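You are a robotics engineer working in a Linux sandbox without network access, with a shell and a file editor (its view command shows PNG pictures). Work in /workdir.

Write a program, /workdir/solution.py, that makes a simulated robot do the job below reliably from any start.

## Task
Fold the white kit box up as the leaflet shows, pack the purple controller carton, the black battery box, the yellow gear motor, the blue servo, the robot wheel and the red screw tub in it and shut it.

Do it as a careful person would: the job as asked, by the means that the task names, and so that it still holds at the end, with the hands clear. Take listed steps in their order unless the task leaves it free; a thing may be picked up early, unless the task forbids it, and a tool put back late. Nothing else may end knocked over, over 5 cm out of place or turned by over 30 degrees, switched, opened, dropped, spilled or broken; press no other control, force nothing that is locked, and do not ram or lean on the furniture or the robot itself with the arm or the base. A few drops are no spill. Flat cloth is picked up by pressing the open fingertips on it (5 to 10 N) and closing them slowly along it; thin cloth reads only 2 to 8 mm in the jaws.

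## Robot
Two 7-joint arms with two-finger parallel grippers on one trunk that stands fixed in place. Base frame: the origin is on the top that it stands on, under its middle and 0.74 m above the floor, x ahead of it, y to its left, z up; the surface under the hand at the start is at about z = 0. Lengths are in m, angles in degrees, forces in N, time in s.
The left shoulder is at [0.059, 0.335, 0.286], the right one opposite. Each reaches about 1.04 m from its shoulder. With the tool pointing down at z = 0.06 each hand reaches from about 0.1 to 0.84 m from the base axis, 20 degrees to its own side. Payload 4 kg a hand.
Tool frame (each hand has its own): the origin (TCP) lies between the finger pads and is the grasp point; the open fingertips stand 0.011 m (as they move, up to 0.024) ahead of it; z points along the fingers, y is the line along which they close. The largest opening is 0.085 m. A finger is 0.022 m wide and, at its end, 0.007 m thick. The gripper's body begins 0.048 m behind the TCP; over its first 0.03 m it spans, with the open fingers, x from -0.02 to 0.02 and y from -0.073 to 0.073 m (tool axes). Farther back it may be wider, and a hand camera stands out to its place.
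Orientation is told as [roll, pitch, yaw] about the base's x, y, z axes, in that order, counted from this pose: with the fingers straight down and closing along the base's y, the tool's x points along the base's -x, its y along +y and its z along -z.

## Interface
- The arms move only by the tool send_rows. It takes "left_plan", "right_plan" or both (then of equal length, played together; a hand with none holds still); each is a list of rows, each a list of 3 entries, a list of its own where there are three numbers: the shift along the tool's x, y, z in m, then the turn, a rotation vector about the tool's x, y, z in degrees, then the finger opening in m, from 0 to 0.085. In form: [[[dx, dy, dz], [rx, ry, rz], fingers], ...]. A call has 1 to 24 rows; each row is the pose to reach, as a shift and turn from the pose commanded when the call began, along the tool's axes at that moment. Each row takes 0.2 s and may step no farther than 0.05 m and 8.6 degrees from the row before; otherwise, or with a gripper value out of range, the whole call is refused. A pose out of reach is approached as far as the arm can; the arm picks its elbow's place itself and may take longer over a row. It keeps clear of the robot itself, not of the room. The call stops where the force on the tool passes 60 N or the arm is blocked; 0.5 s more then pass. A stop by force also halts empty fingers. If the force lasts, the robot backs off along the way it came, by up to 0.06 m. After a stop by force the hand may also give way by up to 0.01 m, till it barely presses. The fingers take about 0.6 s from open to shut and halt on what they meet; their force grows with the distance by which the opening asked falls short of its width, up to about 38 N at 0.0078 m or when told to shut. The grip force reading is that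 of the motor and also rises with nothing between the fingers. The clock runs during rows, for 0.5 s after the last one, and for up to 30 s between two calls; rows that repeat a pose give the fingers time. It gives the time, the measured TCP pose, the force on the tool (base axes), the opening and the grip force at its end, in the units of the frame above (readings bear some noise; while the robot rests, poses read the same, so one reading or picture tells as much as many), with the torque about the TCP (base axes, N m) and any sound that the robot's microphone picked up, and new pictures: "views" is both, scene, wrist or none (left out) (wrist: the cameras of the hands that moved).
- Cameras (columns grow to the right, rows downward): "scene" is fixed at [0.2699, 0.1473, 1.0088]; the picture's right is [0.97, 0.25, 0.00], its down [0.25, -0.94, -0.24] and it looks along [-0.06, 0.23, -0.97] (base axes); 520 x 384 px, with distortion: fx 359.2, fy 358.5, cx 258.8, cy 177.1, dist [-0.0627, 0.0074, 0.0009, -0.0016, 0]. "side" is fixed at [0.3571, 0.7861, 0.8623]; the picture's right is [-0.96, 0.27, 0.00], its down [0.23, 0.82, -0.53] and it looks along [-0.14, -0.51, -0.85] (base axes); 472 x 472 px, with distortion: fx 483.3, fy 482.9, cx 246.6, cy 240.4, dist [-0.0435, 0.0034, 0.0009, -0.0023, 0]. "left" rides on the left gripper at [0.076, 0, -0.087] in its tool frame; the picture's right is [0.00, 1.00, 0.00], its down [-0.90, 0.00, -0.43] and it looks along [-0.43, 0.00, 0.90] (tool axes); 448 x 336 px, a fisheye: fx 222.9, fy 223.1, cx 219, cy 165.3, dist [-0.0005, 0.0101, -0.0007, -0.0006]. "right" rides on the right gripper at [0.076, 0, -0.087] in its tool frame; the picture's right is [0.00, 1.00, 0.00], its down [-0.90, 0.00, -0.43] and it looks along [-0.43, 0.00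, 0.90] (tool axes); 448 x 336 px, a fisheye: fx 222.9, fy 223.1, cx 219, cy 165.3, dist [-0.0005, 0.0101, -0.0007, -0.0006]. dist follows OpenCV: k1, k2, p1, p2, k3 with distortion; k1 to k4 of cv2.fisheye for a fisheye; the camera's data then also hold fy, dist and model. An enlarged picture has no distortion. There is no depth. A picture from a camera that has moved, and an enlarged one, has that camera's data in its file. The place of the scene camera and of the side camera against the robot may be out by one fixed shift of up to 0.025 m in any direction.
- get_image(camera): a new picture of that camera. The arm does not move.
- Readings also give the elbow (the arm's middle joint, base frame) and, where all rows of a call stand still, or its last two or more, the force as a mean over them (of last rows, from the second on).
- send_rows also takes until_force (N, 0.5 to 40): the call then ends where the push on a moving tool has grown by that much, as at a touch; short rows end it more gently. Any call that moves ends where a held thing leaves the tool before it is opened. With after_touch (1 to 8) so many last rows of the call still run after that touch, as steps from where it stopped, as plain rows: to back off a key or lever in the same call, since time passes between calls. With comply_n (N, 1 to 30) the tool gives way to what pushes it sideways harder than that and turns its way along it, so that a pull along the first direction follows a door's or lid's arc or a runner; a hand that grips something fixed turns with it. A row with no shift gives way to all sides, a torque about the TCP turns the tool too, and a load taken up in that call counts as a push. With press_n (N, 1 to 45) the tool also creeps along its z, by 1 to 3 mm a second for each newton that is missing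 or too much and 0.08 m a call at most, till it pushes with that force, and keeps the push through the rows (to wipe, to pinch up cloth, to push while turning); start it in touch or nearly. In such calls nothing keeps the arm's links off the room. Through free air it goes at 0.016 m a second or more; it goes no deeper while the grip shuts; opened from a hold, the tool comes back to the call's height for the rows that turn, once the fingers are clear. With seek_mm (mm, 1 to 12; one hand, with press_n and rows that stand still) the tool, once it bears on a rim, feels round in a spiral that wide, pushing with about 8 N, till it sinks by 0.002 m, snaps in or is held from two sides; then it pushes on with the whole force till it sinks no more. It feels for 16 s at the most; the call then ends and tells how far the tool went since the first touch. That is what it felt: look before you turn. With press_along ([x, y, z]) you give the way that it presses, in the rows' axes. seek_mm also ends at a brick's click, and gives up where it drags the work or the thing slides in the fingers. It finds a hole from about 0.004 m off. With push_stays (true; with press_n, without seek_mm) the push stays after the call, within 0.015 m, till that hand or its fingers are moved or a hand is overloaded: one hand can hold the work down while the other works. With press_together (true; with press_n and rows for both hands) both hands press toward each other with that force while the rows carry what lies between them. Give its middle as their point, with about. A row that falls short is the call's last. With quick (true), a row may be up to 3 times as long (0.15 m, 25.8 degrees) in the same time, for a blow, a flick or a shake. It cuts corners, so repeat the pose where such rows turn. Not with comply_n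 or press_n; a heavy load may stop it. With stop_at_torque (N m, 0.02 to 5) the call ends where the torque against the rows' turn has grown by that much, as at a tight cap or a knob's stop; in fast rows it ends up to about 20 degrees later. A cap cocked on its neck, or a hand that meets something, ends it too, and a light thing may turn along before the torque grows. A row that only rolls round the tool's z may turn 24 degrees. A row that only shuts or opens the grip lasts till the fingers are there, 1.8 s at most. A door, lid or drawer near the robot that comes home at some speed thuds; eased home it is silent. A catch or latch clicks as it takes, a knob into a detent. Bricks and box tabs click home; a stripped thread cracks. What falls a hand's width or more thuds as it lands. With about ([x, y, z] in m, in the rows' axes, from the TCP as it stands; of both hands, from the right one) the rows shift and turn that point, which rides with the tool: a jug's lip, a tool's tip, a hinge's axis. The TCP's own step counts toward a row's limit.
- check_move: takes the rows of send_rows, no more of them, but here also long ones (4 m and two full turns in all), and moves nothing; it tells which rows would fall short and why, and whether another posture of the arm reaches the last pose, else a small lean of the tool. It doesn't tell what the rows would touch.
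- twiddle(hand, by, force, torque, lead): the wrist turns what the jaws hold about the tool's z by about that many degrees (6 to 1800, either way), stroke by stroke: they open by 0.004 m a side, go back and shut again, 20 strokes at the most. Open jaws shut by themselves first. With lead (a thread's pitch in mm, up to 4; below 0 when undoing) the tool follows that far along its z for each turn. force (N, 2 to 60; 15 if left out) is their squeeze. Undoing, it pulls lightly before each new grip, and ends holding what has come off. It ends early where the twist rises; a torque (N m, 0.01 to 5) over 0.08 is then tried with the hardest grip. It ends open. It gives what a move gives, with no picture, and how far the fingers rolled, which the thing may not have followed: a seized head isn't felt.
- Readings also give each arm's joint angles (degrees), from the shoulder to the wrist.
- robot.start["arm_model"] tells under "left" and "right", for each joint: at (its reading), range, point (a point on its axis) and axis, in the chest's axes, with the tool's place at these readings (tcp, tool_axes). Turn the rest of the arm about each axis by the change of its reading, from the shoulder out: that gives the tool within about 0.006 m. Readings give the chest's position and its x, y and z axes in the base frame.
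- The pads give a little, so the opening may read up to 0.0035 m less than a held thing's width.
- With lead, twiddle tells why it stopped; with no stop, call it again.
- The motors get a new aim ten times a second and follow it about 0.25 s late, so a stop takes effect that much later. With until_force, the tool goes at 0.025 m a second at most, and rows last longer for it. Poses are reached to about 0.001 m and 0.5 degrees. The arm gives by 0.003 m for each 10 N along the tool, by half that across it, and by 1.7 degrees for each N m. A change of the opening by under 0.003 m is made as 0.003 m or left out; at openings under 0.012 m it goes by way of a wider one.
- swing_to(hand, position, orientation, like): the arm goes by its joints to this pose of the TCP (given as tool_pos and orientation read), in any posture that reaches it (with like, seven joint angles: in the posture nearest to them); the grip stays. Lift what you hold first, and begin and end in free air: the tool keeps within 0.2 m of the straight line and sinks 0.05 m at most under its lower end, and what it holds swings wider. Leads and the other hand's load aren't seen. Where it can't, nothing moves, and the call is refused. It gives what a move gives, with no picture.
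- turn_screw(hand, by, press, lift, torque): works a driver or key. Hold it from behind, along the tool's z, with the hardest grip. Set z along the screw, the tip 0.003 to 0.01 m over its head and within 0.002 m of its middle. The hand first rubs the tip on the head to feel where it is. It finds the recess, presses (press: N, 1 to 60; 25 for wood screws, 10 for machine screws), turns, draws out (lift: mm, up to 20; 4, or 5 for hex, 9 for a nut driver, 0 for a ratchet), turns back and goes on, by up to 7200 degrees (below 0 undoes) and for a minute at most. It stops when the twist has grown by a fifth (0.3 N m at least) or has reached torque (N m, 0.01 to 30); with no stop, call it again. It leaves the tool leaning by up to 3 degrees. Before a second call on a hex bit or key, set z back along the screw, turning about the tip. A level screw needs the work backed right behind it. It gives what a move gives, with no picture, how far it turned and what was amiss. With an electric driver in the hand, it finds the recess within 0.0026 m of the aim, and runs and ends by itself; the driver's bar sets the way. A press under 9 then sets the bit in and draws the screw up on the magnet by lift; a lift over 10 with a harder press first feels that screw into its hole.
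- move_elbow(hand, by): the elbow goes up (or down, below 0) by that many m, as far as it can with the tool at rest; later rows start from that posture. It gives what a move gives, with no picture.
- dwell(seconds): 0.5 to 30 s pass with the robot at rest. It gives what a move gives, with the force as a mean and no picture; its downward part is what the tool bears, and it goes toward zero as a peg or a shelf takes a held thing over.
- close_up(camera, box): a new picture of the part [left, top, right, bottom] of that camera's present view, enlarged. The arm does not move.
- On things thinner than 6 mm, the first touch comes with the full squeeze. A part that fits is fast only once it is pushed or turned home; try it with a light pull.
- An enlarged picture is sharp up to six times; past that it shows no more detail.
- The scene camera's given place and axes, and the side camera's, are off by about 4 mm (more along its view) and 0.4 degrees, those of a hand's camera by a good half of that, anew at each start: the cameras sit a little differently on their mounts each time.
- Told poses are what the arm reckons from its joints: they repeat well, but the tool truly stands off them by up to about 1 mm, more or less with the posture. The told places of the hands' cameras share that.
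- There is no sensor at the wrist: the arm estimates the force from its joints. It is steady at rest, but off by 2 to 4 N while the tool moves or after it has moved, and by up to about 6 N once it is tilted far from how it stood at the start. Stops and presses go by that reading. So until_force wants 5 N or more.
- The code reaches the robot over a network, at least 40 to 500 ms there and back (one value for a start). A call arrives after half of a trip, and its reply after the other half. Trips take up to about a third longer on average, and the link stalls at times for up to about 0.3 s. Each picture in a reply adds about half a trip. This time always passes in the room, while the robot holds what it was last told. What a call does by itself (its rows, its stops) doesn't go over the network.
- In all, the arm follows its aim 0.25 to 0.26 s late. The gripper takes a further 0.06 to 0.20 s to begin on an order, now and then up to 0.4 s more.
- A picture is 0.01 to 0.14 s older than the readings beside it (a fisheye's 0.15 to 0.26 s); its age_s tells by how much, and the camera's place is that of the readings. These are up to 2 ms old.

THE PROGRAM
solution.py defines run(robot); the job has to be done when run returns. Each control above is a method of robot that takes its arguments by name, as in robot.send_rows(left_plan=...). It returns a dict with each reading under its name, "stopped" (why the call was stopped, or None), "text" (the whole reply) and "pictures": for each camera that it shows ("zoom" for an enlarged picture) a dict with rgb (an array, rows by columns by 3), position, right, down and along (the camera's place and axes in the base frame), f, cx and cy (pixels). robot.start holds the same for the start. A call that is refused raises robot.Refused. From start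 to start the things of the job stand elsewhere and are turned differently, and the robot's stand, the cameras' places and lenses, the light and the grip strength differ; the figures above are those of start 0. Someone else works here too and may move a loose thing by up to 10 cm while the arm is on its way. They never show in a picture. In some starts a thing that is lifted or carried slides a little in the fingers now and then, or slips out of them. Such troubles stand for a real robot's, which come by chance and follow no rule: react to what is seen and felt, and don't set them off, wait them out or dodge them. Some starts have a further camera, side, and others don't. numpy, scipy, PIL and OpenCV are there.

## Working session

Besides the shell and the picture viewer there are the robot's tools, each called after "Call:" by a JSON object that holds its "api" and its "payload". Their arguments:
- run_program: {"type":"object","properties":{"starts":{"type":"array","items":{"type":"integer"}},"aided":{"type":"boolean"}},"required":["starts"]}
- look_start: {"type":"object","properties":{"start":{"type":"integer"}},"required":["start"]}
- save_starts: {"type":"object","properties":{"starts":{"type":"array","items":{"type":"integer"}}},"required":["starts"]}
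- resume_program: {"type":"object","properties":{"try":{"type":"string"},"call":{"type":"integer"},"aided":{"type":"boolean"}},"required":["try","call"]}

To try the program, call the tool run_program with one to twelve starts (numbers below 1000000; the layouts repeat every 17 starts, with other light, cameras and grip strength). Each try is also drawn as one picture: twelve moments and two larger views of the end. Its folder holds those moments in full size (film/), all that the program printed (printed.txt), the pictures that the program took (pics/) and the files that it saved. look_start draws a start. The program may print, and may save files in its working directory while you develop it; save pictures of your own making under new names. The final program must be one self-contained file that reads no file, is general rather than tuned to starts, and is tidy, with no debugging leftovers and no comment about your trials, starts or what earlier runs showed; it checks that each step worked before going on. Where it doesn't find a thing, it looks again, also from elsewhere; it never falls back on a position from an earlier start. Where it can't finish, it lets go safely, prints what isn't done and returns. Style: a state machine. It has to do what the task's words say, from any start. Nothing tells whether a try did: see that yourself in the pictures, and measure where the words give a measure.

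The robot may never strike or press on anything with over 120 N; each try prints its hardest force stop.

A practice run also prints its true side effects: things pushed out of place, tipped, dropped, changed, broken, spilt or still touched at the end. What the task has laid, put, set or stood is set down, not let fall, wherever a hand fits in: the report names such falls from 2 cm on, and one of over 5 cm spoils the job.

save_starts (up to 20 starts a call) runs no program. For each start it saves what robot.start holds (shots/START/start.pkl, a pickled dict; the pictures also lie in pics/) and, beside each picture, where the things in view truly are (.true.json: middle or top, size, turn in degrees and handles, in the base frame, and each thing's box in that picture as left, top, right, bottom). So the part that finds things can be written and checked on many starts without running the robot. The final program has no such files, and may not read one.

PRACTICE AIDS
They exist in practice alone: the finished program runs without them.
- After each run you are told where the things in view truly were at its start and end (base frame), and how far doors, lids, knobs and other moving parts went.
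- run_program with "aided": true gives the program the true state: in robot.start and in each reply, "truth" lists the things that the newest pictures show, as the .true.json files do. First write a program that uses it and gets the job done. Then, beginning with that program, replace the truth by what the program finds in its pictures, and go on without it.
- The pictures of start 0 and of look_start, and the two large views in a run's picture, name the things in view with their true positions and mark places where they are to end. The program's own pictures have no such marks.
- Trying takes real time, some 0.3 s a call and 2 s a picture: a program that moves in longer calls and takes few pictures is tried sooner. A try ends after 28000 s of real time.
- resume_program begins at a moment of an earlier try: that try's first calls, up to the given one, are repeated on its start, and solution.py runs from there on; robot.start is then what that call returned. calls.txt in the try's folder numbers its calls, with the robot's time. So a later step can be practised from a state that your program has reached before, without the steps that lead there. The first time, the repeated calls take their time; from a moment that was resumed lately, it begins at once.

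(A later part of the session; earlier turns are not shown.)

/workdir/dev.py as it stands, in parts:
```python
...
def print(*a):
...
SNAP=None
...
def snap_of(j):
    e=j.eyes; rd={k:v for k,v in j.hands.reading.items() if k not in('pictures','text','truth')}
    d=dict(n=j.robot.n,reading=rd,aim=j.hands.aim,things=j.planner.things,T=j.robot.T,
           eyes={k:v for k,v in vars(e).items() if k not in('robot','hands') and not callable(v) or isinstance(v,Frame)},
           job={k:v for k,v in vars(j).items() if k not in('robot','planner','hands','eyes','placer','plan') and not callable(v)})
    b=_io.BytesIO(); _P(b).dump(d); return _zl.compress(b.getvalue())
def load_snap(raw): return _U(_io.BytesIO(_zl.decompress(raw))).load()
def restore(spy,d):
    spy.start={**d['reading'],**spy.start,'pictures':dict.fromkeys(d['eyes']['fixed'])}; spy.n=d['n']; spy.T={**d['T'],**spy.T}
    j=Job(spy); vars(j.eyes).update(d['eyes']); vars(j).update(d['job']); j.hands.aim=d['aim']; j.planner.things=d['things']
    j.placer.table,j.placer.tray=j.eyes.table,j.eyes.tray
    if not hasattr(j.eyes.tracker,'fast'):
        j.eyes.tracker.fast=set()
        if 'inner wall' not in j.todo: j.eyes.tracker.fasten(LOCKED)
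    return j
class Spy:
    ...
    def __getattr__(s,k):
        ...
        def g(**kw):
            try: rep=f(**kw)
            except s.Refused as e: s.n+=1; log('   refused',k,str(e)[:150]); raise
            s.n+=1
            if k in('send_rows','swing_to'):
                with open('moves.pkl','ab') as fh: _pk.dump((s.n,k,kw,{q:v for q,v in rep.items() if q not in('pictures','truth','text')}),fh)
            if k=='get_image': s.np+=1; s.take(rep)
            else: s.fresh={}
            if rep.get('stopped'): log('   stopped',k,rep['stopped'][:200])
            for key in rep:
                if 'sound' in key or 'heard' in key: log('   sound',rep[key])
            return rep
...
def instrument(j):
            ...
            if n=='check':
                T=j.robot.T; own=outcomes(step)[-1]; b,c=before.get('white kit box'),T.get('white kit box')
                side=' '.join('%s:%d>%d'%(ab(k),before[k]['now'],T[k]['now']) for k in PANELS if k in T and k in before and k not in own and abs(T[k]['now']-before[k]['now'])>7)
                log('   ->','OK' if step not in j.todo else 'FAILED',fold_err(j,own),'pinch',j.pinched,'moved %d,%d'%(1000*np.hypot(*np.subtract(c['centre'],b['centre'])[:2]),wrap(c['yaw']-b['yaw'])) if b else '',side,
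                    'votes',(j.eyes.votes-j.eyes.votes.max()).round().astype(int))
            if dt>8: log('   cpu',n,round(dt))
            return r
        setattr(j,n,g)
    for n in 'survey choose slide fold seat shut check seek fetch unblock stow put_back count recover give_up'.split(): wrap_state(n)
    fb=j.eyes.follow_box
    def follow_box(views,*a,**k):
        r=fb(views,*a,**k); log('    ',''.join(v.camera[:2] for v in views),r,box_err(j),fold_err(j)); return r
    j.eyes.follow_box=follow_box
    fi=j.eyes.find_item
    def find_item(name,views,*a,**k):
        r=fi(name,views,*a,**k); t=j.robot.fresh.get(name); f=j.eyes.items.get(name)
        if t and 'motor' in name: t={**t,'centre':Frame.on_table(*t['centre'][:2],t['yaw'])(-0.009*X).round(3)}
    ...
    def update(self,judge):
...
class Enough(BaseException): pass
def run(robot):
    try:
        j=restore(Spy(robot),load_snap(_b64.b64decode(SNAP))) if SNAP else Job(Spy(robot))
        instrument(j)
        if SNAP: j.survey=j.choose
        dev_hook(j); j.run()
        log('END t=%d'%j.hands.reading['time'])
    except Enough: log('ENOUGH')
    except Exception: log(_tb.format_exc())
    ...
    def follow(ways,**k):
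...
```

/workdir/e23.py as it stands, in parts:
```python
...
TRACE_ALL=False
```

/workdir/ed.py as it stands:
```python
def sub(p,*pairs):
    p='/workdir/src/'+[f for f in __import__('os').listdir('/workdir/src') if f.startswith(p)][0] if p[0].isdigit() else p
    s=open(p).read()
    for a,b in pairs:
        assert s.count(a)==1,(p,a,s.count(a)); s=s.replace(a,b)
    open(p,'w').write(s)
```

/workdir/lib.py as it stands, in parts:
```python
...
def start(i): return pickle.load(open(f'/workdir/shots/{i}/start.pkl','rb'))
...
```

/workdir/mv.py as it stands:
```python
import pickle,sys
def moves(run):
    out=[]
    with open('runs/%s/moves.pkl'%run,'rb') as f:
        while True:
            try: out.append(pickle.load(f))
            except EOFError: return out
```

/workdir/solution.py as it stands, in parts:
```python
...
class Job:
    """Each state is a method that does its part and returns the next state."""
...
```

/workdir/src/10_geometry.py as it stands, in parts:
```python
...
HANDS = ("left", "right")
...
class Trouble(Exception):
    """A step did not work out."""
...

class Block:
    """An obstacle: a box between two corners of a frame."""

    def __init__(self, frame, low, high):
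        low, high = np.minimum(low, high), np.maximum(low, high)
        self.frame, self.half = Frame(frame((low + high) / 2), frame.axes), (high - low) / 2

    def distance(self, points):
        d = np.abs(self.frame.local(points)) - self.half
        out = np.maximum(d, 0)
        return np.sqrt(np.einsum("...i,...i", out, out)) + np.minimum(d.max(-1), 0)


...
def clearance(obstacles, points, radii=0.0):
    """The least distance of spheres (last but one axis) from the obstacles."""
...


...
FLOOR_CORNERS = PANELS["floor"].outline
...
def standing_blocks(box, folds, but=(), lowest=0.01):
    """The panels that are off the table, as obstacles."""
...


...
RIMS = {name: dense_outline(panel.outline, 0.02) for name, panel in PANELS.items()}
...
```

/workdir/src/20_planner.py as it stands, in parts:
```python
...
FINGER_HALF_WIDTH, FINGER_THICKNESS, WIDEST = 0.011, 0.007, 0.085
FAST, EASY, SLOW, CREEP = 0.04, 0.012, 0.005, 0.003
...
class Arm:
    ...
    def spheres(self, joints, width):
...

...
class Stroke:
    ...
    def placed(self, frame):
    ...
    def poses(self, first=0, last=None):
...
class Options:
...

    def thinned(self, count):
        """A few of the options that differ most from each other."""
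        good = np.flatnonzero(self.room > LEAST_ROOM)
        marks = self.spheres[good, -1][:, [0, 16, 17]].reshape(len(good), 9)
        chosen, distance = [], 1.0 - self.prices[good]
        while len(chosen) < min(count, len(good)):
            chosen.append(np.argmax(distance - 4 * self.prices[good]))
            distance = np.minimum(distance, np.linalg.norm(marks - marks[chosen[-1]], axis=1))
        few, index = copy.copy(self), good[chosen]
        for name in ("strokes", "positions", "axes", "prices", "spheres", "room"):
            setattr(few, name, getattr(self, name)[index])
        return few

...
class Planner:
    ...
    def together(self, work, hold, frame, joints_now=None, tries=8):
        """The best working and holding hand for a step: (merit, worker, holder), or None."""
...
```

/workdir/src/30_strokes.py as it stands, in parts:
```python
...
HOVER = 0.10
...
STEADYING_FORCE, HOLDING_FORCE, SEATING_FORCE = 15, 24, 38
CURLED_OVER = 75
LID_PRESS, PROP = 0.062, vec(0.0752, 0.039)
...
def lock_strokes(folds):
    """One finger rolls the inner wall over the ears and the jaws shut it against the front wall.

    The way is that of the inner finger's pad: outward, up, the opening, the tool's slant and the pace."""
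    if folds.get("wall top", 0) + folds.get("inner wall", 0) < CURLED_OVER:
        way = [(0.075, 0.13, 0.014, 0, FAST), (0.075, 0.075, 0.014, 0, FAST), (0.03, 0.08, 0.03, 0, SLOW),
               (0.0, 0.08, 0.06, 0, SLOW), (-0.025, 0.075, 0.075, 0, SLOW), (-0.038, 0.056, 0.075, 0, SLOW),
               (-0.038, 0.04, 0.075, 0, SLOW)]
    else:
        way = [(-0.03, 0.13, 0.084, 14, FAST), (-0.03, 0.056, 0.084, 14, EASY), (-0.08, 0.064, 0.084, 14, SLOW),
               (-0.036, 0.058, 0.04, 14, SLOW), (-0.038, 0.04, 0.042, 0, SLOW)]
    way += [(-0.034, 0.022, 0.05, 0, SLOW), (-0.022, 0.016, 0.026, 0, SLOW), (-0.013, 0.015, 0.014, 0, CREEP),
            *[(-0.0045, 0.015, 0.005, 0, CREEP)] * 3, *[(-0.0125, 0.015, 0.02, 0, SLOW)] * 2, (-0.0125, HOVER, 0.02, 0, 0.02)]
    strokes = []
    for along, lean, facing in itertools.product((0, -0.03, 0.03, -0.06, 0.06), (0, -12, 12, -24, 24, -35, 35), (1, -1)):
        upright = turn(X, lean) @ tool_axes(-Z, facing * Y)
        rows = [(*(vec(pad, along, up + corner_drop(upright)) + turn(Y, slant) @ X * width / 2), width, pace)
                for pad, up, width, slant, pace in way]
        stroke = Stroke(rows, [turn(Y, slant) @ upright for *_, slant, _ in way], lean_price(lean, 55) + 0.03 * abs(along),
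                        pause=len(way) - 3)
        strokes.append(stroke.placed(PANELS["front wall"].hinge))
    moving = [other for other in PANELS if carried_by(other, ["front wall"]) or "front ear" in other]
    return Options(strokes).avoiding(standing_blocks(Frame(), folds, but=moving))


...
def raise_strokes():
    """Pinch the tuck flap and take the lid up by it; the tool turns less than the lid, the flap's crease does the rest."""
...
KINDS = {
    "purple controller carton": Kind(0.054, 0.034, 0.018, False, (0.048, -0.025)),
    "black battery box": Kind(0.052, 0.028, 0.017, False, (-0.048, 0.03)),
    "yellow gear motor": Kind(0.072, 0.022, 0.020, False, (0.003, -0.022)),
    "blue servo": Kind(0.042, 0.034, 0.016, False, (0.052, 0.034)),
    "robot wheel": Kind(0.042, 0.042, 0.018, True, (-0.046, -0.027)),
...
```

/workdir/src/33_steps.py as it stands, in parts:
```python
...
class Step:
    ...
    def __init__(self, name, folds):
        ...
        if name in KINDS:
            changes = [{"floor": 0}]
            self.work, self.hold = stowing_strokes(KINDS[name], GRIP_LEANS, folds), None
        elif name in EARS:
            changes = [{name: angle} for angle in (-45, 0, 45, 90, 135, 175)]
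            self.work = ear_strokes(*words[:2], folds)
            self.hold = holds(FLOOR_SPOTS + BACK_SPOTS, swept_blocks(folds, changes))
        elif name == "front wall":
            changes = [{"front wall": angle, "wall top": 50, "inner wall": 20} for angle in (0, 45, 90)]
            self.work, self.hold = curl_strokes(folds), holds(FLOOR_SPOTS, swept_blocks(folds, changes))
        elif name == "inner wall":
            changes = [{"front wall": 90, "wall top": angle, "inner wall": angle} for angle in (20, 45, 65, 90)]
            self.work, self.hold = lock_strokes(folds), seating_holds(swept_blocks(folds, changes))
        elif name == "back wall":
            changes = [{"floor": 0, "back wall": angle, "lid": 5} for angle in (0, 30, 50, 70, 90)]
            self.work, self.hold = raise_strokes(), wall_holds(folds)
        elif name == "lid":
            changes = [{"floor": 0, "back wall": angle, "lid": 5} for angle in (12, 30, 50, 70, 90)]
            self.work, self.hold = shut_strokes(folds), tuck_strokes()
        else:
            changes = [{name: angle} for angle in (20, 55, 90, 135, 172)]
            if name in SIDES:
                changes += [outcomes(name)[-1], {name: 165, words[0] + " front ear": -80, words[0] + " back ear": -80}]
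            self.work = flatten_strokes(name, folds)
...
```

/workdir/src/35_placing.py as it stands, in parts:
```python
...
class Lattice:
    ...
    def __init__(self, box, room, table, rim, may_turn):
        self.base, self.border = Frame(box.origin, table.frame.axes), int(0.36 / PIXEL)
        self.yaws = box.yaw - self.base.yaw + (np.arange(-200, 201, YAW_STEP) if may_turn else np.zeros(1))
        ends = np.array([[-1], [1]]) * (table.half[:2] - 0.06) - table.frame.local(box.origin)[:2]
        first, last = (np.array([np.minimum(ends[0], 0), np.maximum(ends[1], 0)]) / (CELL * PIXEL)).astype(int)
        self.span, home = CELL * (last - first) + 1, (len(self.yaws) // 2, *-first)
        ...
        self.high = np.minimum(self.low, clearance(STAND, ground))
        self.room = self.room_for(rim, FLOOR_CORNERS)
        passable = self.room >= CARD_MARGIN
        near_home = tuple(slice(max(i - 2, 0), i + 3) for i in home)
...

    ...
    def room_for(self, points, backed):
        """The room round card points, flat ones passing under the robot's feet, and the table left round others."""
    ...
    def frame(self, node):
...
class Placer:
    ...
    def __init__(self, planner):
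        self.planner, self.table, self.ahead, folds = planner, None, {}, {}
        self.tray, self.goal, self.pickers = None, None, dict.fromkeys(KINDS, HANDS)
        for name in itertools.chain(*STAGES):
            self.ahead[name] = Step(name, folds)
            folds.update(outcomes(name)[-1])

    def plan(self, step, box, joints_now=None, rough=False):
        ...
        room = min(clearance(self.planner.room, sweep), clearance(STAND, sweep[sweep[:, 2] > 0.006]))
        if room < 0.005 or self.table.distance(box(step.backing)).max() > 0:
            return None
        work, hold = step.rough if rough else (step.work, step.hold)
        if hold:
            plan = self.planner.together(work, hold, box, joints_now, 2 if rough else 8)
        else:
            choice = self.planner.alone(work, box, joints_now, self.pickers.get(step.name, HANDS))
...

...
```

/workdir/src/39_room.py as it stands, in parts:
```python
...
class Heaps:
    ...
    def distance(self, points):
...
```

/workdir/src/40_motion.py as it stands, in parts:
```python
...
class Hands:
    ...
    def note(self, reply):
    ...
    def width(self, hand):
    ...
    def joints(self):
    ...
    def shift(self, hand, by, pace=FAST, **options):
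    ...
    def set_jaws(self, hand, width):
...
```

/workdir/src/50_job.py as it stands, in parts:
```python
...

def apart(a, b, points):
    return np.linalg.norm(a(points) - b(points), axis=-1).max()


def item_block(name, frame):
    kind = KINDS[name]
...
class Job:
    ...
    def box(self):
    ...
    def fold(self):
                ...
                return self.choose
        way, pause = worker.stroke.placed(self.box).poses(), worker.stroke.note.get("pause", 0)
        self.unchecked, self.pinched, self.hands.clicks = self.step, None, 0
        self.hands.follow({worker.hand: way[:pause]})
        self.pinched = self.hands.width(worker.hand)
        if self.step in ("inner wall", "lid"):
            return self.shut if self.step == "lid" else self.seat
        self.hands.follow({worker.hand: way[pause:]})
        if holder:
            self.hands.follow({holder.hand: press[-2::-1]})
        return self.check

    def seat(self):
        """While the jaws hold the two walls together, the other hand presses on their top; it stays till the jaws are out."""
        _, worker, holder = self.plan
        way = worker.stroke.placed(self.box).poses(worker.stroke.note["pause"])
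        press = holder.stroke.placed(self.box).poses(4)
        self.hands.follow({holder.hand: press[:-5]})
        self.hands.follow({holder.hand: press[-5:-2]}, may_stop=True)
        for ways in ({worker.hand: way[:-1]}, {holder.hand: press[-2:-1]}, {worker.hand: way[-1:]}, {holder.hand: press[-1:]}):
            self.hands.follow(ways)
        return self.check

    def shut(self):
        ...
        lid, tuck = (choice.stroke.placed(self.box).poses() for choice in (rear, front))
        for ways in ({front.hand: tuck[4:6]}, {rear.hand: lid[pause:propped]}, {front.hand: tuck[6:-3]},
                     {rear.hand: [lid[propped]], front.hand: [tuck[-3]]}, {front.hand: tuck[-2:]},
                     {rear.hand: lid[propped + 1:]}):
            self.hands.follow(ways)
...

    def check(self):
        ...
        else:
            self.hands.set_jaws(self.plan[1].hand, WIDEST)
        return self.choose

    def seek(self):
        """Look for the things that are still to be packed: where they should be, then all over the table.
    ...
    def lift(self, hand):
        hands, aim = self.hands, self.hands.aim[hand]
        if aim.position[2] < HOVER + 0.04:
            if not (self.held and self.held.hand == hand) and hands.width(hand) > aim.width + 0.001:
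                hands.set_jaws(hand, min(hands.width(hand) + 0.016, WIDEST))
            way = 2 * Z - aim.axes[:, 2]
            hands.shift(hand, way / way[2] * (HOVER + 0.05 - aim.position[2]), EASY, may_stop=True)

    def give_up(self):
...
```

```bash
cd /workdir && python3 - <<'E'
from ed import sub
sub('35',('self.room = self.room_for(rim, FLOOR_CORNERS)','self.room = self.room_for(np.r_[rim, RIMS["floor"] + 0.01 * Z], FLOOR_CORNERS)'),
('''        if room < 0.005 or self.table.distance(box(step.backing)).max() > 0:
            return None
        work, hold = step.rough if rough else (step.work, step.hold)
        if hold:
            plan = self.planner.together(work, hold, box, joints_now, 2 if rough else 8)
''','''        failures = sum(apart(box, other, FLOOR_CORNERS) < 0.02 for other in self.failures[step.name])
        if room < 0.005 or failures > 1 or self.table.distance(box(step.backing)).max() > 0:
            return None
        work, hold = step.rough if rough else (step.work, step.hold)
        if hold:
            plan = self.planner.together(work, hold.over(self.table, box), box, joints_now, 2 if rough else 8)
'''),
('''        self.tray, self.goal, self.pickers = None, None, dict.fromkeys(KINDS, HANDS)
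''','''        self.tray, self.goal, self.pickers = None, None, dict.fromkeys(KINDS, HANDS)
        self.failures = collections.defaultdict(list)
'''))
sub('20',('''    def thinned(self, count):''','''    def over(self, table, frame):
        """The options whose fingertips come down well within the table."""
        backed = copy.copy(self)
        backed.room = np.minimum(self.room, -table.distance(frame(self.spheres[:, 1:, 0]) * (1, 1, 0)).max(1) - 0.006)
        return backed

    def thinned(self, count):'''))
sub('50',('''def apart(a, b, points):
    return np.linalg.norm(a(points) - b(points), axis=-1).max()


''',''))
sub('10',('''class Block:''','''def apart(a, b, points):
    return np.linalg.norm(a(points) - b(points), axis=-1).max()


class Block:'''))
sub('33',('''            changes = [{"front wall": angle, "wall top": 50, "inner wall": 20} for angle in (0, 45, 90)]
''','''            changes = [{"front wall": angle, "wall top": bend, "inner wall": 0.4 * bend}
                       for angle, bend in ((0, 12), (0, 50), (12, 12), (45, 50), (90, 50))]
'''),
('''for angle in (0, 30, 50, 70, 90)]
            self.work, self.hold = raise_strokes()''','''for angle in (0, 8, 30, 50, 70, 90)]
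            self.work, self.hold = raise_strokes()'''))
sub('30',('CURLED_OVER = 75','CURLED_OVER = 72'),
('''    """One finger rolls the inner wall over the ears and the jaws shut it against the front wall.

''','''    """One finger rolls the inner wall over the ears, the other keeps the front wall up, and the jaws shut the two.

'''),
('''        way = [(0.075, 0.13, 0.014, 0, FAST), (0.075, 0.075, 0.014, 0, FAST), (0.03, 0.08, 0.03, 0, SLOW),
               (0.0, 0.08, 0.06, 0, SLOW), (-0.025, 0.075, 0.075, 0, SLOW), (-0.038, 0.056, 0.075, 0, SLOW),
               (-0.038, 0.04, 0.075, 0, SLOW)]
    else:
        way = [(-0.03, 0.13, 0.084, 14, FAST), (-0.03, 0.056, 0.084, 14, EASY), (-0.08, 0.064, 0.084, 14, SLOW),
               (-0.036, 0.058, 0.04, 14, SLOW), (-0.038, 0.04, 0.042, 0, SLOW)]
    way += [(-0.034, 0.022, 0.05, 0, SLOW), (-0.022, 0.016, 0.026, 0, SLOW), (-0.013, 0.015, 0.014, 0, CREEP),
''','''        way = [(0.075, 0.13, 0.014, 0, FAST), (0.075, 0.07, 0.014, 0, FAST), (0.03, 0.073, 0.03, 0, SLOW),
               (0.0, 0.073, 0.05, 0, SLOW), (-0.02, 0.067, 0.064, 0, SLOW), (-0.03, 0.055, 0.064, 0, SLOW),
               (-0.033, 0.045, 0.062, 0, SLOW), (-0.033, 0.045, 0.047, 0, CREEP)]
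    else:
        way = [(-0.024, 0.14, 0.084, 26, FAST), (-0.024, 0.07, 0.084, 26, EASY), (-0.072, 0.082, 0.084, 26, SLOW),
               (-0.039, 0.066, 0.047, 26, SLOW)]
    astride = len(way)
    way += [(-0.034, 0.044, 0.038, 0, SLOW), (-0.031, 0.023, 0.035, 0, SLOW), (-0.022, 0.016, 0.026, 0, SLOW),
            (-0.013, 0.015, 0.014, 0, CREEP),
'''),
('''                        pause=len(way) - 3)''','''                        astride=astride, pause=len(way) - 3)'''))
sub('50',('''        way, pause = worker.stroke.placed(self.box).poses(), worker.stroke.note.get("pause", 0)
        self.unchecked, self.pinched, self.hands.clicks = self.step, None, 0
        self.hands.follow({worker.hand: way[:pause]})
        self.pinched = self.hands.width(worker.hand)
        if self.step in ("inner wall", "lid"):
            return self.shut if self.step == "lid" else self.seat
        self.hands.follow({worker.hand: way[pause:]})
''','''        self.unchecked, self.pinched, self.hands.clicks = self.step, None, 0
        if self.step in ("inner wall", "lid"):
            return self.shut if self.step == "lid" else self.lock
        way, pause = worker.stroke.placed(self.box).poses(), worker.stroke.note.get("pause", 0)
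        self.hands.follow({worker.hand: way[:pause]})
        self.pinched = self.hands.width(worker.hand)
        self.hands.follow({worker.hand: way[pause:]})
'''),
('''    def seat(self):
        """While the jaws hold the two walls together, the other hand presses on their top; it stays till the jaws are out."""
        _, worker, holder = self.plan
        way = worker.stroke.placed(self.box).poses(worker.stroke.note["pause"])
        press = holder.stroke.placed(self.box).poses(4)
        self.hands.follow({holder.hand: press[:-5]})
        self.hands.follow({holder.hand: press[-5:-2]}, may_stop=True)
        for ways in ({worker.hand: way[:-1]}, {holder.hand: press[-2:-1]}, {worker.hand: way[-1:]}, {holder.hand: press[-1:]}):
            self.hands.follow(ways)
        return self.check
''','''    def lock(self):
        """While the jaws hold the two walls together, the other hand presses on their top; it stays till the jaws are out."""
        hands, (_, worker, holder) = self.hands, self.plan
        astride, pause = worker.stroke.note["astride"], worker.stroke.note["pause"]
        way, press = worker.stroke.placed(self.box).poses(), holder.stroke.placed(self.box).poses(4)
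        for part, slack in ((way[:astride], 0.003), (way[astride:pause], 0.014)):
            hands.follow({worker.hand: part})
            if hands.width(worker.hand) > part[-1].width + slack:
                raise Trouble("the inner wall has not gone down between the jaws")
        hands.follow({holder.hand: press[:-5]})
        hands.follow({holder.hand: press[-5:-2]}, may_stop=True)
        for ways in ({worker.hand: way[pause:-1]}, {holder.hand: press[-2:-1]}, {worker.hand: way[-1:]},
                     {holder.hand: press[-1:]}):
            hands.follow(ways)
        return self.check
'''),
('''        for ways in ({front.hand: tuck[4:6]}, {rear.hand: lid[pause:propped]}, {front.hand: tuck[6:-3]},
                     {rear.hand: [lid[propped]], front.hand: [tuck[-3]]}, {front.hand: tuck[-2:]},
                     {rear.hand: lid[propped + 1:]}):''','''        for ways in ({rear.hand: lid[:pause]}, {front.hand: tuck[4:6]}, {rear.hand: lid[pause:propped]},
                     {front.hand: tuck[6:-3]}, {rear.hand: [lid[propped]], front.hand: [tuck[-3]]},
                     {front.hand: tuck[-2:]}, {rear.hand: lid[propped + 1:]}):'''),
('''        else:
            self.hands.set_jaws(self.plan[1].hand, WIDEST)
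        return self.choose
''','''        else:
            self.placer.failures[name].append(self.box)
            self.planner.shunned[self.plan[1].hand].append(self.plan[1].joints[0])
            self.hands.set_jaws(self.plan[1].hand, WIDEST)
        return self.choose
'''),
('''        hands, aim = self.hands, self.hands.aim[hand]
        if aim.position[2] < HOVER + 0.04:
            if not (self.held and self.held.hand == hand) and hands.width(hand) > aim.width + 0.001:
                hands.set_jaws(hand, min(hands.width(hand) + 0.016, WIDEST))
            way = 2 * Z - aim.axes[:, 2]
            hands.shift(hand, way / way[2] * (HOVER + 0.05 - aim.position[2]), EASY, may_stop=True)
''','''        """Open the jaws a little, unless they hold a thing to pack, and draw the hand off the card."""
        hands, aim = self.hands, self.hands.aim[hand]
        if not (self.held and self.held.hand == hand):
            hands.set_jaws(hand, min(hands.width(hand) + 0.02, WIDEST))
        if aim.position[2] < HOVER + 0.04:
            way = 2 * Z - aim.axes[:, 2]
            hands.shift(hand, way / way[2] * (HOVER + 0.05 - aim.position[2]), EASY, may_stop=True)
        elif clearance(standing_blocks(self.box, {**self.folds, "back wall": 60}), aim.position[None]) < 0.1:
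            hands.shift(hand, -0.04 * aim.axes[:, 2], EASY, may_stop=True)
'''))
E
sed -i 's/survey choose slide fold seat shut/survey choose slide fold lock shut/' dev.py; grep -n "seat" sim.py e2[3-7].py F.sh; cat e23.py e27.py; ls runs/055_start{34,42,43,50}/snap_2[0-9][0-9].z | tr '\n' ' '
```

```text
sim.py:71:            if n=='seat': j.hands.clicks=2
sim.py:81:    for n in ('slide','fold','fetch','stow','seat','give_up'): logged(n)
def dev_hook(j):
    f=j.hands.follow; names=['front wall','wall top','inner wall']
    def follow(ways,**k):
        (h,way),*more=ways.items()
        if more or not j.unchecked or (len(way)>11 and not TRACE_ALL): return f(ways,**k)
        for i,p in enumerate(way):
            f({h:[p]},**k); q=j.hands.pose(h); tip=j.box.local(q.position+tip_ahead(q.width)*q.axes[:,2])
            log('  %s %2d tip %s w%.1f F%s'%(h[0],i,(tip*1000).round().astype(int),q.width*1000,(j.hands.push(h)@j.box.axes).round().astype(int)),truth(j,*names,cams=(j.plan[1].hand,)))
        return True
    j.hands.follow=follow
    c=j.check
    def check():
        n=j.unchecked; r=c()
        if n=='inner wall': raise Enough
        return r
    j.check=check
TRACE_ALL=False
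def dev_hook(j):
    f=j.hands.follow; names=['back wall','lid','tuck flap']
    def follow(ways,**k):
        if not j.unchecked in TRACE: return f(ways,**k)
        for i,ps in enumerate(zip(*ways.values())):
            f({h:[p] for h,p in zip(ways,ps)},**k); h=list(ways)[0]; q=j.hands.pose(h); tip=j.box.local(q.position+tip_ahead(q.width)*q.axes[:,2])
            log('  %s %2d tip %s w%.1f F%s'%(h[0],i,(tip*1000).round().astype(int),q.width*1000,(j.hands.push(h)@j.box.axes).round().astype(int)),truth(j,*names,cams=('scene',j.plan[1].hand)))
        return True
    j.hands.follow=follow
    c=j.check
    def check():
        n=j.unchecked; r=c()
        if n=='lid' or n in j.todo: raise Enough
        return r
    j.check=check
TRACE=['lid']
runs/055_start34/snap_206.z runs/055_start34/snap_222.z runs/055_start34/snap_239.z runs/055_start34/snap_248.z runs/055_start34/snap_270.z runs/055_start34/snap_279.z runs/055_start42/snap_206.z runs/055_start42/snap_228.z runs/055_start43/snap_204.z runs/055_start43/snap_224.z runs/055_start43/snap_235.z runs/055_start43/snap_253.z runs/055_start43/snap_262.z runs/055_start43/snap_271.z runs/055_start43/snap_295.z runs/055_start50/snap_205.z runs/055_start50/snap_214.z runs/055_start50/snap_237.z runs/055_start50/snap_259.z runs/055_start50/snap_280.z runs/055_start50/snap_299.z 
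```

```bash
cd /workdir && sed -i "s/n=='seat'/n=='lock'/; s/'seat','give_up'/'lock','give_up'/" sim.py && cat > RR.sh <<'E'
#!/bin/bash
# ./RR.sh "55_34:222 55_42:206" [eN.py] : build solution.py that resumes from whichever of these snapshots fits
cd /workdir; L=$1; shift
cat src/[1-5]*.py dev.py "$@" > solution.py; echo "SNAP=[" >> solution.py
for a in $L; do r=${a%%:*}; c=${a##*:}; d=runs/$(printf %03d $((10#${r%%_*})))_start${r##*_}; echo "'$(base64 -w0 $d/snap_$c.z)'," >> solution.py; echo $d $c; done
echo "]" >> solution.py
python3 -c "import ast;ast.parse(open('solution.py').read())"
E
chmod +x RR.sh; python3 - <<'E'
s=open('dev.py').read()
s=s.replace("j=restore(Spy(robot),load_snap(_b64.b64decode(SNAP))) if SNAP else Job(Spy(robot))","""snaps=[load_snap(_b64.b64decode(x)) for x in ([SNAP] if isinstance(SNAP,str) else SNAP or [])]
        j=restore(Spy(robot),min(snaps,key=lambda d:np.abs(np.subtract(d['reading']['left_joint angles']+d['reading']['right_joint angles'],robot.start['left_joint angles']+robot.start['right_joint angles'])).sum() if 'left_joint angles' in robot.start else np.abs(np.subtract([d['reading'][h+'_tool_pos'] for h in HANDS],[robot.start['pictures'].get(h,{'position':d['reading'][h+'_tool_pos']})['position'] for h in HANDS])).sum())) if SNAP else Job(Spy(robot))""")
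s=s.replace("j.placer.table,j.placer.tray=j.eyes.table,j.eyes.tray\n","j.placer.table,j.placer.tray=j.eyes.table,j.eyes.tray; j.placer.failures.update(d.get('failures',{}))\n")
s=s.replace("d=dict(n=j.robot.n,","d=dict(n=j.robot.n,failures=dict(j.placer.failures),")
open('dev.py','w').write(s)
s=open('e23.py').read()
s=s.replace("(len(way)>11 and not TRACE_ALL)","h!=j.plan[1].hand or len(way)<3").replace("        for i,p in enumerate(way):\n            f({h:[p]},**k);","        for i,p in enumerate(way):\n            f({h:[p]},**k)\n            if i<2 and p.position[2]>0.085 or i and p.width<0.01 and way[i-1].width<0.01: continue\n           ")
open('e23.py','w').write(s)
E
sed -n 1,12p e23.py; for a in 34:222 42:206 50:214 42:228; do sed -n "${a##*:}p" runs/055_start${a%%:*}/calls.txt; done; ./RR.sh "55_34:222 55_42:206 55_50:214 55_42:228" e23.py
```

```text
def dev_hook(j):
    f=j.hands.follow; names=['front wall','wall top','inner wall']
    def follow(ways,**k):
        (h,way),*more=ways.items()
        if more or not j.unchecked or h!=j.plan[1].hand or len(way)<3: return f(ways,**k)
        for i,p in enumerate(way):
            f({h:[p]},**k)
            if i<2 and p.position[2]>0.085 or i and p.width<0.01 and way[i-1].width<0.01: continue
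            q=j.hands.pose(h); tip=j.box.local(q.position+tip_ahead(q.width)*q.axes[:,2])
            log('  %s %2d tip %s w%.1f F%s'%(h[0],i,(tip*1000).round().astype(int),q.width*1000,(j.hands.push(h)@j.box.axes).round().astype(int)),truth(j,*names,cams=(j.plan[1].hand,)))
        return True
    j.hands.follow=follow
222 595.2 s get_image
206 456.5 s get_image
214 523.5 s get_image
228 545.8 s send_rows
runs/055_start34 222
runs/055_start42 206
runs/055_start50 214
runs/055_start42 228
```

```bash
cd /workdir && grep -c refused runs/055_start{34,42,50}/log.txt; sed -n 212,224p runs/055_start34/calls.txt | tr '\n' ';'; echo; grep -B4 -A1 "call=222" runs/055_start34/log.txt | cut -c1-100; python3 -c "
from mv import *
print([(n,k,r['time']) for n,k,kw,r in moves('055_start34') if 208<n<228])"; grep -n -B1 -A1 refused runs/055_start34/log.txt | cut -c1-150 | head -12; head -3 runs/055_start34/calls.txt
```

```text
runs/055_start34/log.txt:6
runs/055_start42/log.txt:0
runs/055_start50/log.txt:0
212 578.6 s send_rows;213 581.3 s send_rows;214 581.8 s get_image;215 582.6 s get_image;216 583.4 s get_image;217 589.0 s swing_to;218 591.5 s swing_to;219 593.1 s send_rows;220 593.7 s get_image;221 594.5 s get_image;222 595.2 s get_image;223 598.3 s send_rows;224 598.9 s get_image;
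     le seen box 180,267,68 d1.0 err -0.8,1.1,0.5 
CHECK front wall t=581 call=219 
     lerisc seen box 181,267,68 d0.8 err -0.4,0.7,0.5 wt=29/37 rfe=92/100
   -> OK fw=40/38 wt=29/37 iw=11/7 rfe=92/100 pinch 0.0 moved 0,0  votes [ -5327  -4670  -3346 -1046
FOLD inner wall t=581 call=222 m8 l z[-0.4  0. ] x[0.9 0. ] @[  60 -120] | r z[0.  0.2] x[-0. -1.] @
     lerisc seen box 181,267,68 d0.6 err -0.5,0.4,0.6 rfe=92/100
[(209, 'swing_to', 554.2), (210, 'send_rows', 555.9), (214, 'send_rows', 560.8), (216, 'send_rows', 567.3), (217, 'send_rows', 573.2), (218, 'send_rows', 578.6), (219, 'send_rows', 581.3), (223, 'swing_to', 589.0), (224, 'swing_to', 591.5), (225, 'send_rows', 593.1)]
11-FOLD left side t=89 call=41 m7 r z[0. 0.] x[1. 0.] @[-174  -15] | l z[0.  0.5] x[-0.  -0.9] @[ 75 -50]
12:   refused swing_to it found no way there; nothing moved
13:   refused swing_to it found no way there; nothing moved
14:   refused swing_to it found no way there; nothing moved
15-     rilesc seen box 223,253,134 d0.7 err -1.2,-0.5,0.1 
--
47-FOLD left back ear t=369 call=137 m5 r z[0.2 0. ] x[0. 1.] @[-80 111] | l z[-0.4  0.4] x[ 0.6 -0.6] @[-30 -50]
48:   refused swing_to it found no way there; nothing moved
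49:   refused swing_to it found no way there; nothing moved
50:   refused swing_to it found no way there; nothing moved
51-left back ear: a pose is out of reach
1 1.8 s get_image
2 2.6 s get_image
3 3.2 s get_image
```

```bash
cd /workdir && sed -i "s/except s.Refused as e: s.n+=1; log('   refused',k,str(e)\[:150\]); raise/except s.Refused as e: log('   refused',k,str(e)[:150],kw if k=='swing_to' else ''); raise/" dev.py && grep -c "s.n+=1" dev.py && ./RR.sh "55_34:222 55_42:206 55_50:214 55_42:228" e23.py >/dev/null
```

```text
1
```

Call:
{"api": "resume_program", "payload": {"try": "055_start34", "call": 216, "aided": true}}

```text
start 34: the program ran to its end; ended at 769 s after 97 calls; force stops 0; side effects: none; picture: runs/056_start34/film.png
truly, at the start (base frame, m): white kit box middle [0.23, 0.247, 0.001], turned 134.0 degrees; purple controller carton middle [0.495, 0.463, 0.013], turned -139.0 degrees; white kit box inside top [0.229, 0.246, 0.002], turned 134.0 degrees; black battery box middle [0.428, 0.405, 0.013], turned -142.0 degrees; yellow gear motor middle [0.446, 0.52, 0.014], turned -138.0 degrees; blue servo middle [0.38, 0.462, 0.012], turned -141.0 degrees; robot wheel middle [0.397, 0.578, 0.013], turned -137.0 degrees; red screw tub middle [0.33, 0.521, 0.014], turned -140.0 degrees; box leaflet middle [0.326, -0.022, 0.133], turned -143.0 degrees; goods tray middle [0.413, 0.492, 0.005], turned -140.0 degrees; white kit box left side middle [0.319, 0.155, 0.001], turned to 0.0 degrees (shut 90.0, open 0.0); white kit box left back ear middle [0.246, 0.086, 0.001], turned to 0.0 degrees (shut 90.0, open 0.0); white kit box left front ear middle [0.392, 0.226, 0.001], turned to -0.0 degrees (shut 90.0, open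 0.0); white kit box left lid wing middle [0.167, 0.022, 0.001], turned to 0.0 degrees (shut 90.0, open 0.0); white kit box inner wall middle [0.345, 0.357, 0.001], turned to -0.0 degrees (shut 90.0, open 0.0); white kit box wall top middle [0.324, 0.337, 0.001], turned to -0.0 degrees (shut 90.0, open 0.0)
truly, at the end (base frame, m): white kit box middle [0.135, 0.151, 0.001], turned -51.0 degrees; purple controller carton middle [0.495, 0.463, 0.013], turned -139.0 degrees; white kit box inside top [0.136, 0.152, 0.002], turned -51.0 degrees; black battery box middle [0.428, 0.405, 0.013], turned -142.0 degrees; yellow gear motor middle [0.446, 0.52, 0.014], turned -138.0 degrees; blue servo middle [0.38, 0.462, 0.012], turned -141.0 degrees; robot wheel middle [0.397, 0.578, 0.013], turned -137.0 degrees; red screw tub middle [0.33, 0.521, 0.014], turned -140.0 degrees; white kit box right back ear middle [0.236, 0.139, 0.028], turned to 92.8 degrees (shut 90.0, open 0.0); white kit box right side middle [0.199, 0.073, 0.028], turned to 88.2 degrees (shut 90.0, open 0.0); white kit box right front ear middle [0.129, 0.052, 0.028], turned to 99.9 degrees (shut 90.0, open 0.0); white kit box back wall middle [0.213, 0.216, 0.001], turned to 0.1 degrees (shut 90.0, open 0.0); white kit box left back ear middle [0.142, 0.252, 0.028], turned to 94.6 degrees (shut 90.0, open 0.0); white kit box left front ear middle [0.036, 0.165, 0.028], turned to 99.1 degrees (shut 90.0, open 0.0); white kit box inner wall middle [0.012, 0.05, 0.001], turned to -0.0 degrees (shut 90.0, open 0.0); white kit box wall top middle [0.034, 0.069, 0.001], turned to 0.0 degrees (shut 90.0, open 0.0)
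truly, parts that move: white kit box left side turns from 90 (shut) to 0 (open) degrees: 0 at the start, 0 to 164.2 on the way, 88.3 at the end; white kit box left back ear turns from 90 (shut) to 0 (open) degrees: 0 at the start, -79.1 to 172 on the way, 94.6 at the end; white kit box left front ear turns from 90 (shut) to 0 (open) degrees: -0 at the start, -73.6 to 172 on the way, 99.1 at the end; white kit box left lid wing turns from 90 (shut) to 0 (open) degrees: 0 at the start, 0 to 0.1 on the way, 0.1 at the end; white kit box inner wall turns from 90 (shut) to 0 (open) degrees: -0 at the start, -0 to -0 on the way, -0 at the end; white kit box wall top turns from 90 (shut) to 0 (open) degrees: -0 at the start, -0 to -0 on the way, 0 at the end; white kit box right front ear turns from 90 (shut) to 0 (open) degrees: -0 at the start, -75.6 to 172 on the way, 99.9 at the end; white kit box front wall turns from 90 (shut) to 0 (open) degrees: -0 at the start, -0 to 0.3 on the way, 0.2 at the end
```

Call:
{"api": "resume_program", "payload": {"try": "055_start42", "call": 206, "aided": true}}

```text
start 42: the program ran to its end; ended at 509 s after 44 calls; force stops 0; side effects: none; picture: runs/057_start42/film.png
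truly, at the start (base frame, m): white kit box middle [0.221, 0.224, 0.001], turned 140.0 degrees; purple controller carton middle [0.465, 0.456, 0.013], turned -147.0 degrees; white kit box inside top [0.22, 0.223, 0.002], turned 140.0 degrees; black battery box middle [0.39, 0.41, 0.013], turned -150.0 degrees; yellow gear motor middle [0.425, 0.521, 0.014], turned -146.0 degrees; blue servo middle [0.352, 0.473, 0.012], turned -149.0 degrees; robot wheel middle [0.386, 0.585, 0.013], turned -145.0 degrees; red screw tub middle [0.311, 0.539, 0.014], turned -148.0 degrees; box leaflet middle [0.375, -0.018, 0.133], turned -135.0 degrees; goods tray middle [0.388, 0.498, 0.005], turned -148.0 degrees; white kit box left side middle [0.318, 0.141, 0.001], turned to 0.0 degrees (shut 90.0, open 0.0); white kit box left back ear middle [0.253, 0.065, 0.001], turned to 0.0 degrees (shut 90.0, open 0.0); white kit box left front ear middle [0.384, 0.219, 0.001], turned to -0.0 degrees (shut 90.0, open 0.0); white kit box left lid wing middle [0.18, -0.007, 0.001], turned to 0.0 degrees (shut 90.0, open 0.0); white kit box back wall middle [0.155, 0.146, 0.001], turned to -0.0 degrees (shut 90.0, open 0.0); white kit box front wall middle [0.286, 0.301, 0.001], turned to -0.0 degrees (shut 90.0, open 0.0)
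truly, at the end (base frame, m): white kit box middle [0.21, 0.213, 0.001], turned 33.0 degrees; purple controller carton middle [0.465, 0.456, 0.013], turned -147.0 degrees; white kit box inside top [0.21, 0.214, 0.002], turned 33.0 degrees; black battery box middle [0.39, 0.41, 0.013], turned -150.0 degrees; yellow gear motor middle [0.425, 0.521, 0.014], turned -146.0 degrees; blue servo middle [0.352, 0.473, 0.012], turned -149.0 degrees; robot wheel middle [0.386, 0.585, 0.013], turned -145.0 degrees; red screw tub middle [0.311, 0.539, 0.014], turned -148.0 degrees; white kit box inner wall middle [0.255, 0.144, 0.055], turned to 72.6 degrees (shut 90.0, open 0.0); white kit box wall top middle [0.268, 0.123, 0.045], turned to 37.8 degrees (shut 90.0, open 0.0); white kit box left front ear middle [0.188, 0.113, 0.029], turned to 88.8 degrees (shut 90.0, open 0.0); white kit box front wall middle [0.259, 0.137, 0.022], turned to 51.9 degrees (shut 90.0, open 0.0); white kit box right front ear middle [0.311, 0.191, 0.028], turned to 88.8 degrees (shut 90.0, open 0.0); white kit box left side middle [0.124, 0.158, 0.028], turned to 87.4 degrees (shut 90.0, open 0.0); white kit box right side middle [0.296, 0.268, 0.028], turned to 87.7 degrees (shut 90.0, open 0.0); white kit box left back ear middle [0.11, 0.233, 0.029], turned to 93.0 degrees (shut 90.0, open 0.0)
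truly, parts that move: white kit box left side turns from 90 (shut) to 0 (open) degrees: 0 at the start, 0 to 164.6 on the way, 87.4 at the end; white kit box left back ear turns from 90 (shut) to 0 (open) degrees: 0 at the start, -80.7 to 172 on the way, 93 at the end; white kit box left front ear turns from 90 (shut) to 0 (open) degrees: -0 at the start, -74.4 to 172.1 on the way, 88.8 at the end; white kit box left lid wing turns from 90 (shut) to 0 (open) degrees: 0 at the start, 0 to 0.2 on the way, 0.2 at the end; white kit box back wall turns from 90 (shut) to 0 (open) degrees: -0 at the start, -0.3 to 0.8 on the way, 0.1 at the end; white kit box front wall turns from 90 (shut) to 0 (open) degrees: -0 at the start, -0 to 90.6 on the way, 51.9 at the end; white kit box wall top turns from 90 (shut) to 0 (open) degrees: -0 at the start, -0.1 to 72.3 on the way, 37.8 at the end; white kit box inner wall turns from 90 (shut) to 0 (open) degrees: -0 at the start, -0.1 to 130 on the way, 72.6 at the end
```

```bash
cd /workdir; for d in $(ls runs | grep -v sim | tail -2); do echo "# $d"; cut -c1-200 runs/$d/log.txt | grep -v "seen box"; done
```

```text
# 056_start34
FOLD inner wall t=581 call=222 m8 l z[-0.4  0. ] x[0.9 0. ] @[  60 -120] | r z[0.  0.2] x[-0. -1.] @[-40  35]
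FOLD inner wall t=592 call=228 m11 l z[-0.4  0. ] x[0.9 0. ] @[  60 -120] | r z[0.  0.2] x[-0. -1.] @[-40  35]
     lerisc lost box 229,249,68 d1.3 err -0.2,-54.2,-0.2 fw=40/0 wt=28/0 iw=10/0 rfe=92/100
FOLD inner wall t=610 call=238 m9 l z[-0.4  0. ] x[0.9 0. ] @[  60 -120] | r z[0.  0.2] x[-0. -1.] @[-40  35]
     lerisc lost box 204,257,68 d1.6 err -1.0,-27.9,-0.4 fw=40/0 iw=10/0 rfe=92/100
FOLD inner wall t=627 call=248 m10 l z[-0.4  0. ] x[0.9 0. ] @[  30 -120] | r z[0.3 0.2] x[-1.  0.] @[-15  45]
     lerisc lost box 224,249,68 d1.7 err -1.3,-49.6,-0.4 fw=40/0 wt=29/0 iw=10/0 rfe=92/100
SLIDE inner wall t=646 call=258 
     move ('left', {'wall': 'right side'}, 32, array([0.126, 0.144]), -46)
SLIDE inner wall t=683 call=270 
     move ('left', {'wall': 'right side'}, 3, array([0.134, 0.15 ]), -50)
FOLD inner wall t=704 call=279 m2 r z[0. 0.] x[-1.  0.] @[ -60 -120] | l z[-0.3  0. ] x[0. 1.] @[40 35]
FOLD inner wall t=733 call=292 m11 r z[0. 0.] x[-1.  0.] @[ -60 -120] | l z[-0.3  0. ] x[0. 1.] @[40 35]
FOLD inner wall t=747 call=304 m11 r z[0. 0.] x[-1.  0.] @[ -60 -120] | l z[-0.3  0. ] x[0. 1.] @[40 35]
GIVE_UP inner wall t=760 call=315 
Not done: inner wall, left wing, right wing, tuck flap, back wall, purple controller carton, black battery box, yellow gear motor, blue servo, robot wheel, red screw tub, lid
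END t=769
# 057_start42
FOLD inner wall t=456 call=206 m6 r z[0.2 0. ] x[-1.  0.] @[ -30 -120] | l z[-0.4  0.2] x[ 0.9 -0. ] @[15 45]
LOCK inner wall t=472 call=214 
  r  2 tip [ -31 -120   75] w28.4 F[1 0 0] fw=56 wt=11 iw=46 box -1.8,0.1,-0.4 t0
  r  3 tip [ -30 -100   75] w49.6 F[ 1  1 -1] fw=76 wt=13 iw=51 box -1.8,0.1,-0.4 t0
  r  4 tip [-30 -86  71] w64.4 F[ 1  0 -4] fw=85 wt=14 iw=54 box -1.8,0.1,-0.4 t0
  r  5 tip [-29 -77  59] w66.0 F[-1  0 -2] fw=79 wt=16 iw=62 box -1.8,0.1,-0.4 t0
  r  6 tip [-28 -73  50] w65.2 F[-2  1 -3] fw=76 wt=18 iw=69 box -1.8,0.1,-0.4 t0
  r  7 tip [-31 -64  48] w48.8 F[ 1 -1  0] fw=82 wt=20 iw=84 box -1.8,0.1,-0.4 t0
  r  0 tip [-31 -59  47] w39.2 F[ 2  0 -2] fw=91 wt=20 iw=91 box -1.8,0.1,-0.4 t0
  r  1 tip [-31 -60  26] w36.0 F[ 1 -2 -1] fw=90 wt=18 iw=124 box -2.7,0.6,-0.4 t0
  r  2 tip [-30 -64  18] w26.4 F[ 0 -2  1] fw=90 wt=23 iw=130 box -2.7,0.6,-0.4 t0
  r  3 tip [-31 -68  17] w14.8 F[ 1 -1  0] fw=90 wt=39 iw=128 box -2.7,0.6,-0.4 t0
  r  4 tip [-31 -72  17] w6.8 F[1 0 0] fw=90 wt=53 iw=126 box -2.7,0.6,-0.4 t0
CHECK inner wall t=506 call=246 
   -> FAILED fw=53/? wt=45/? iw=64/? pinch None moved 8,3 rfe:99>88 votes [-11883  -4034      0  -5560]
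ENOUGH
```

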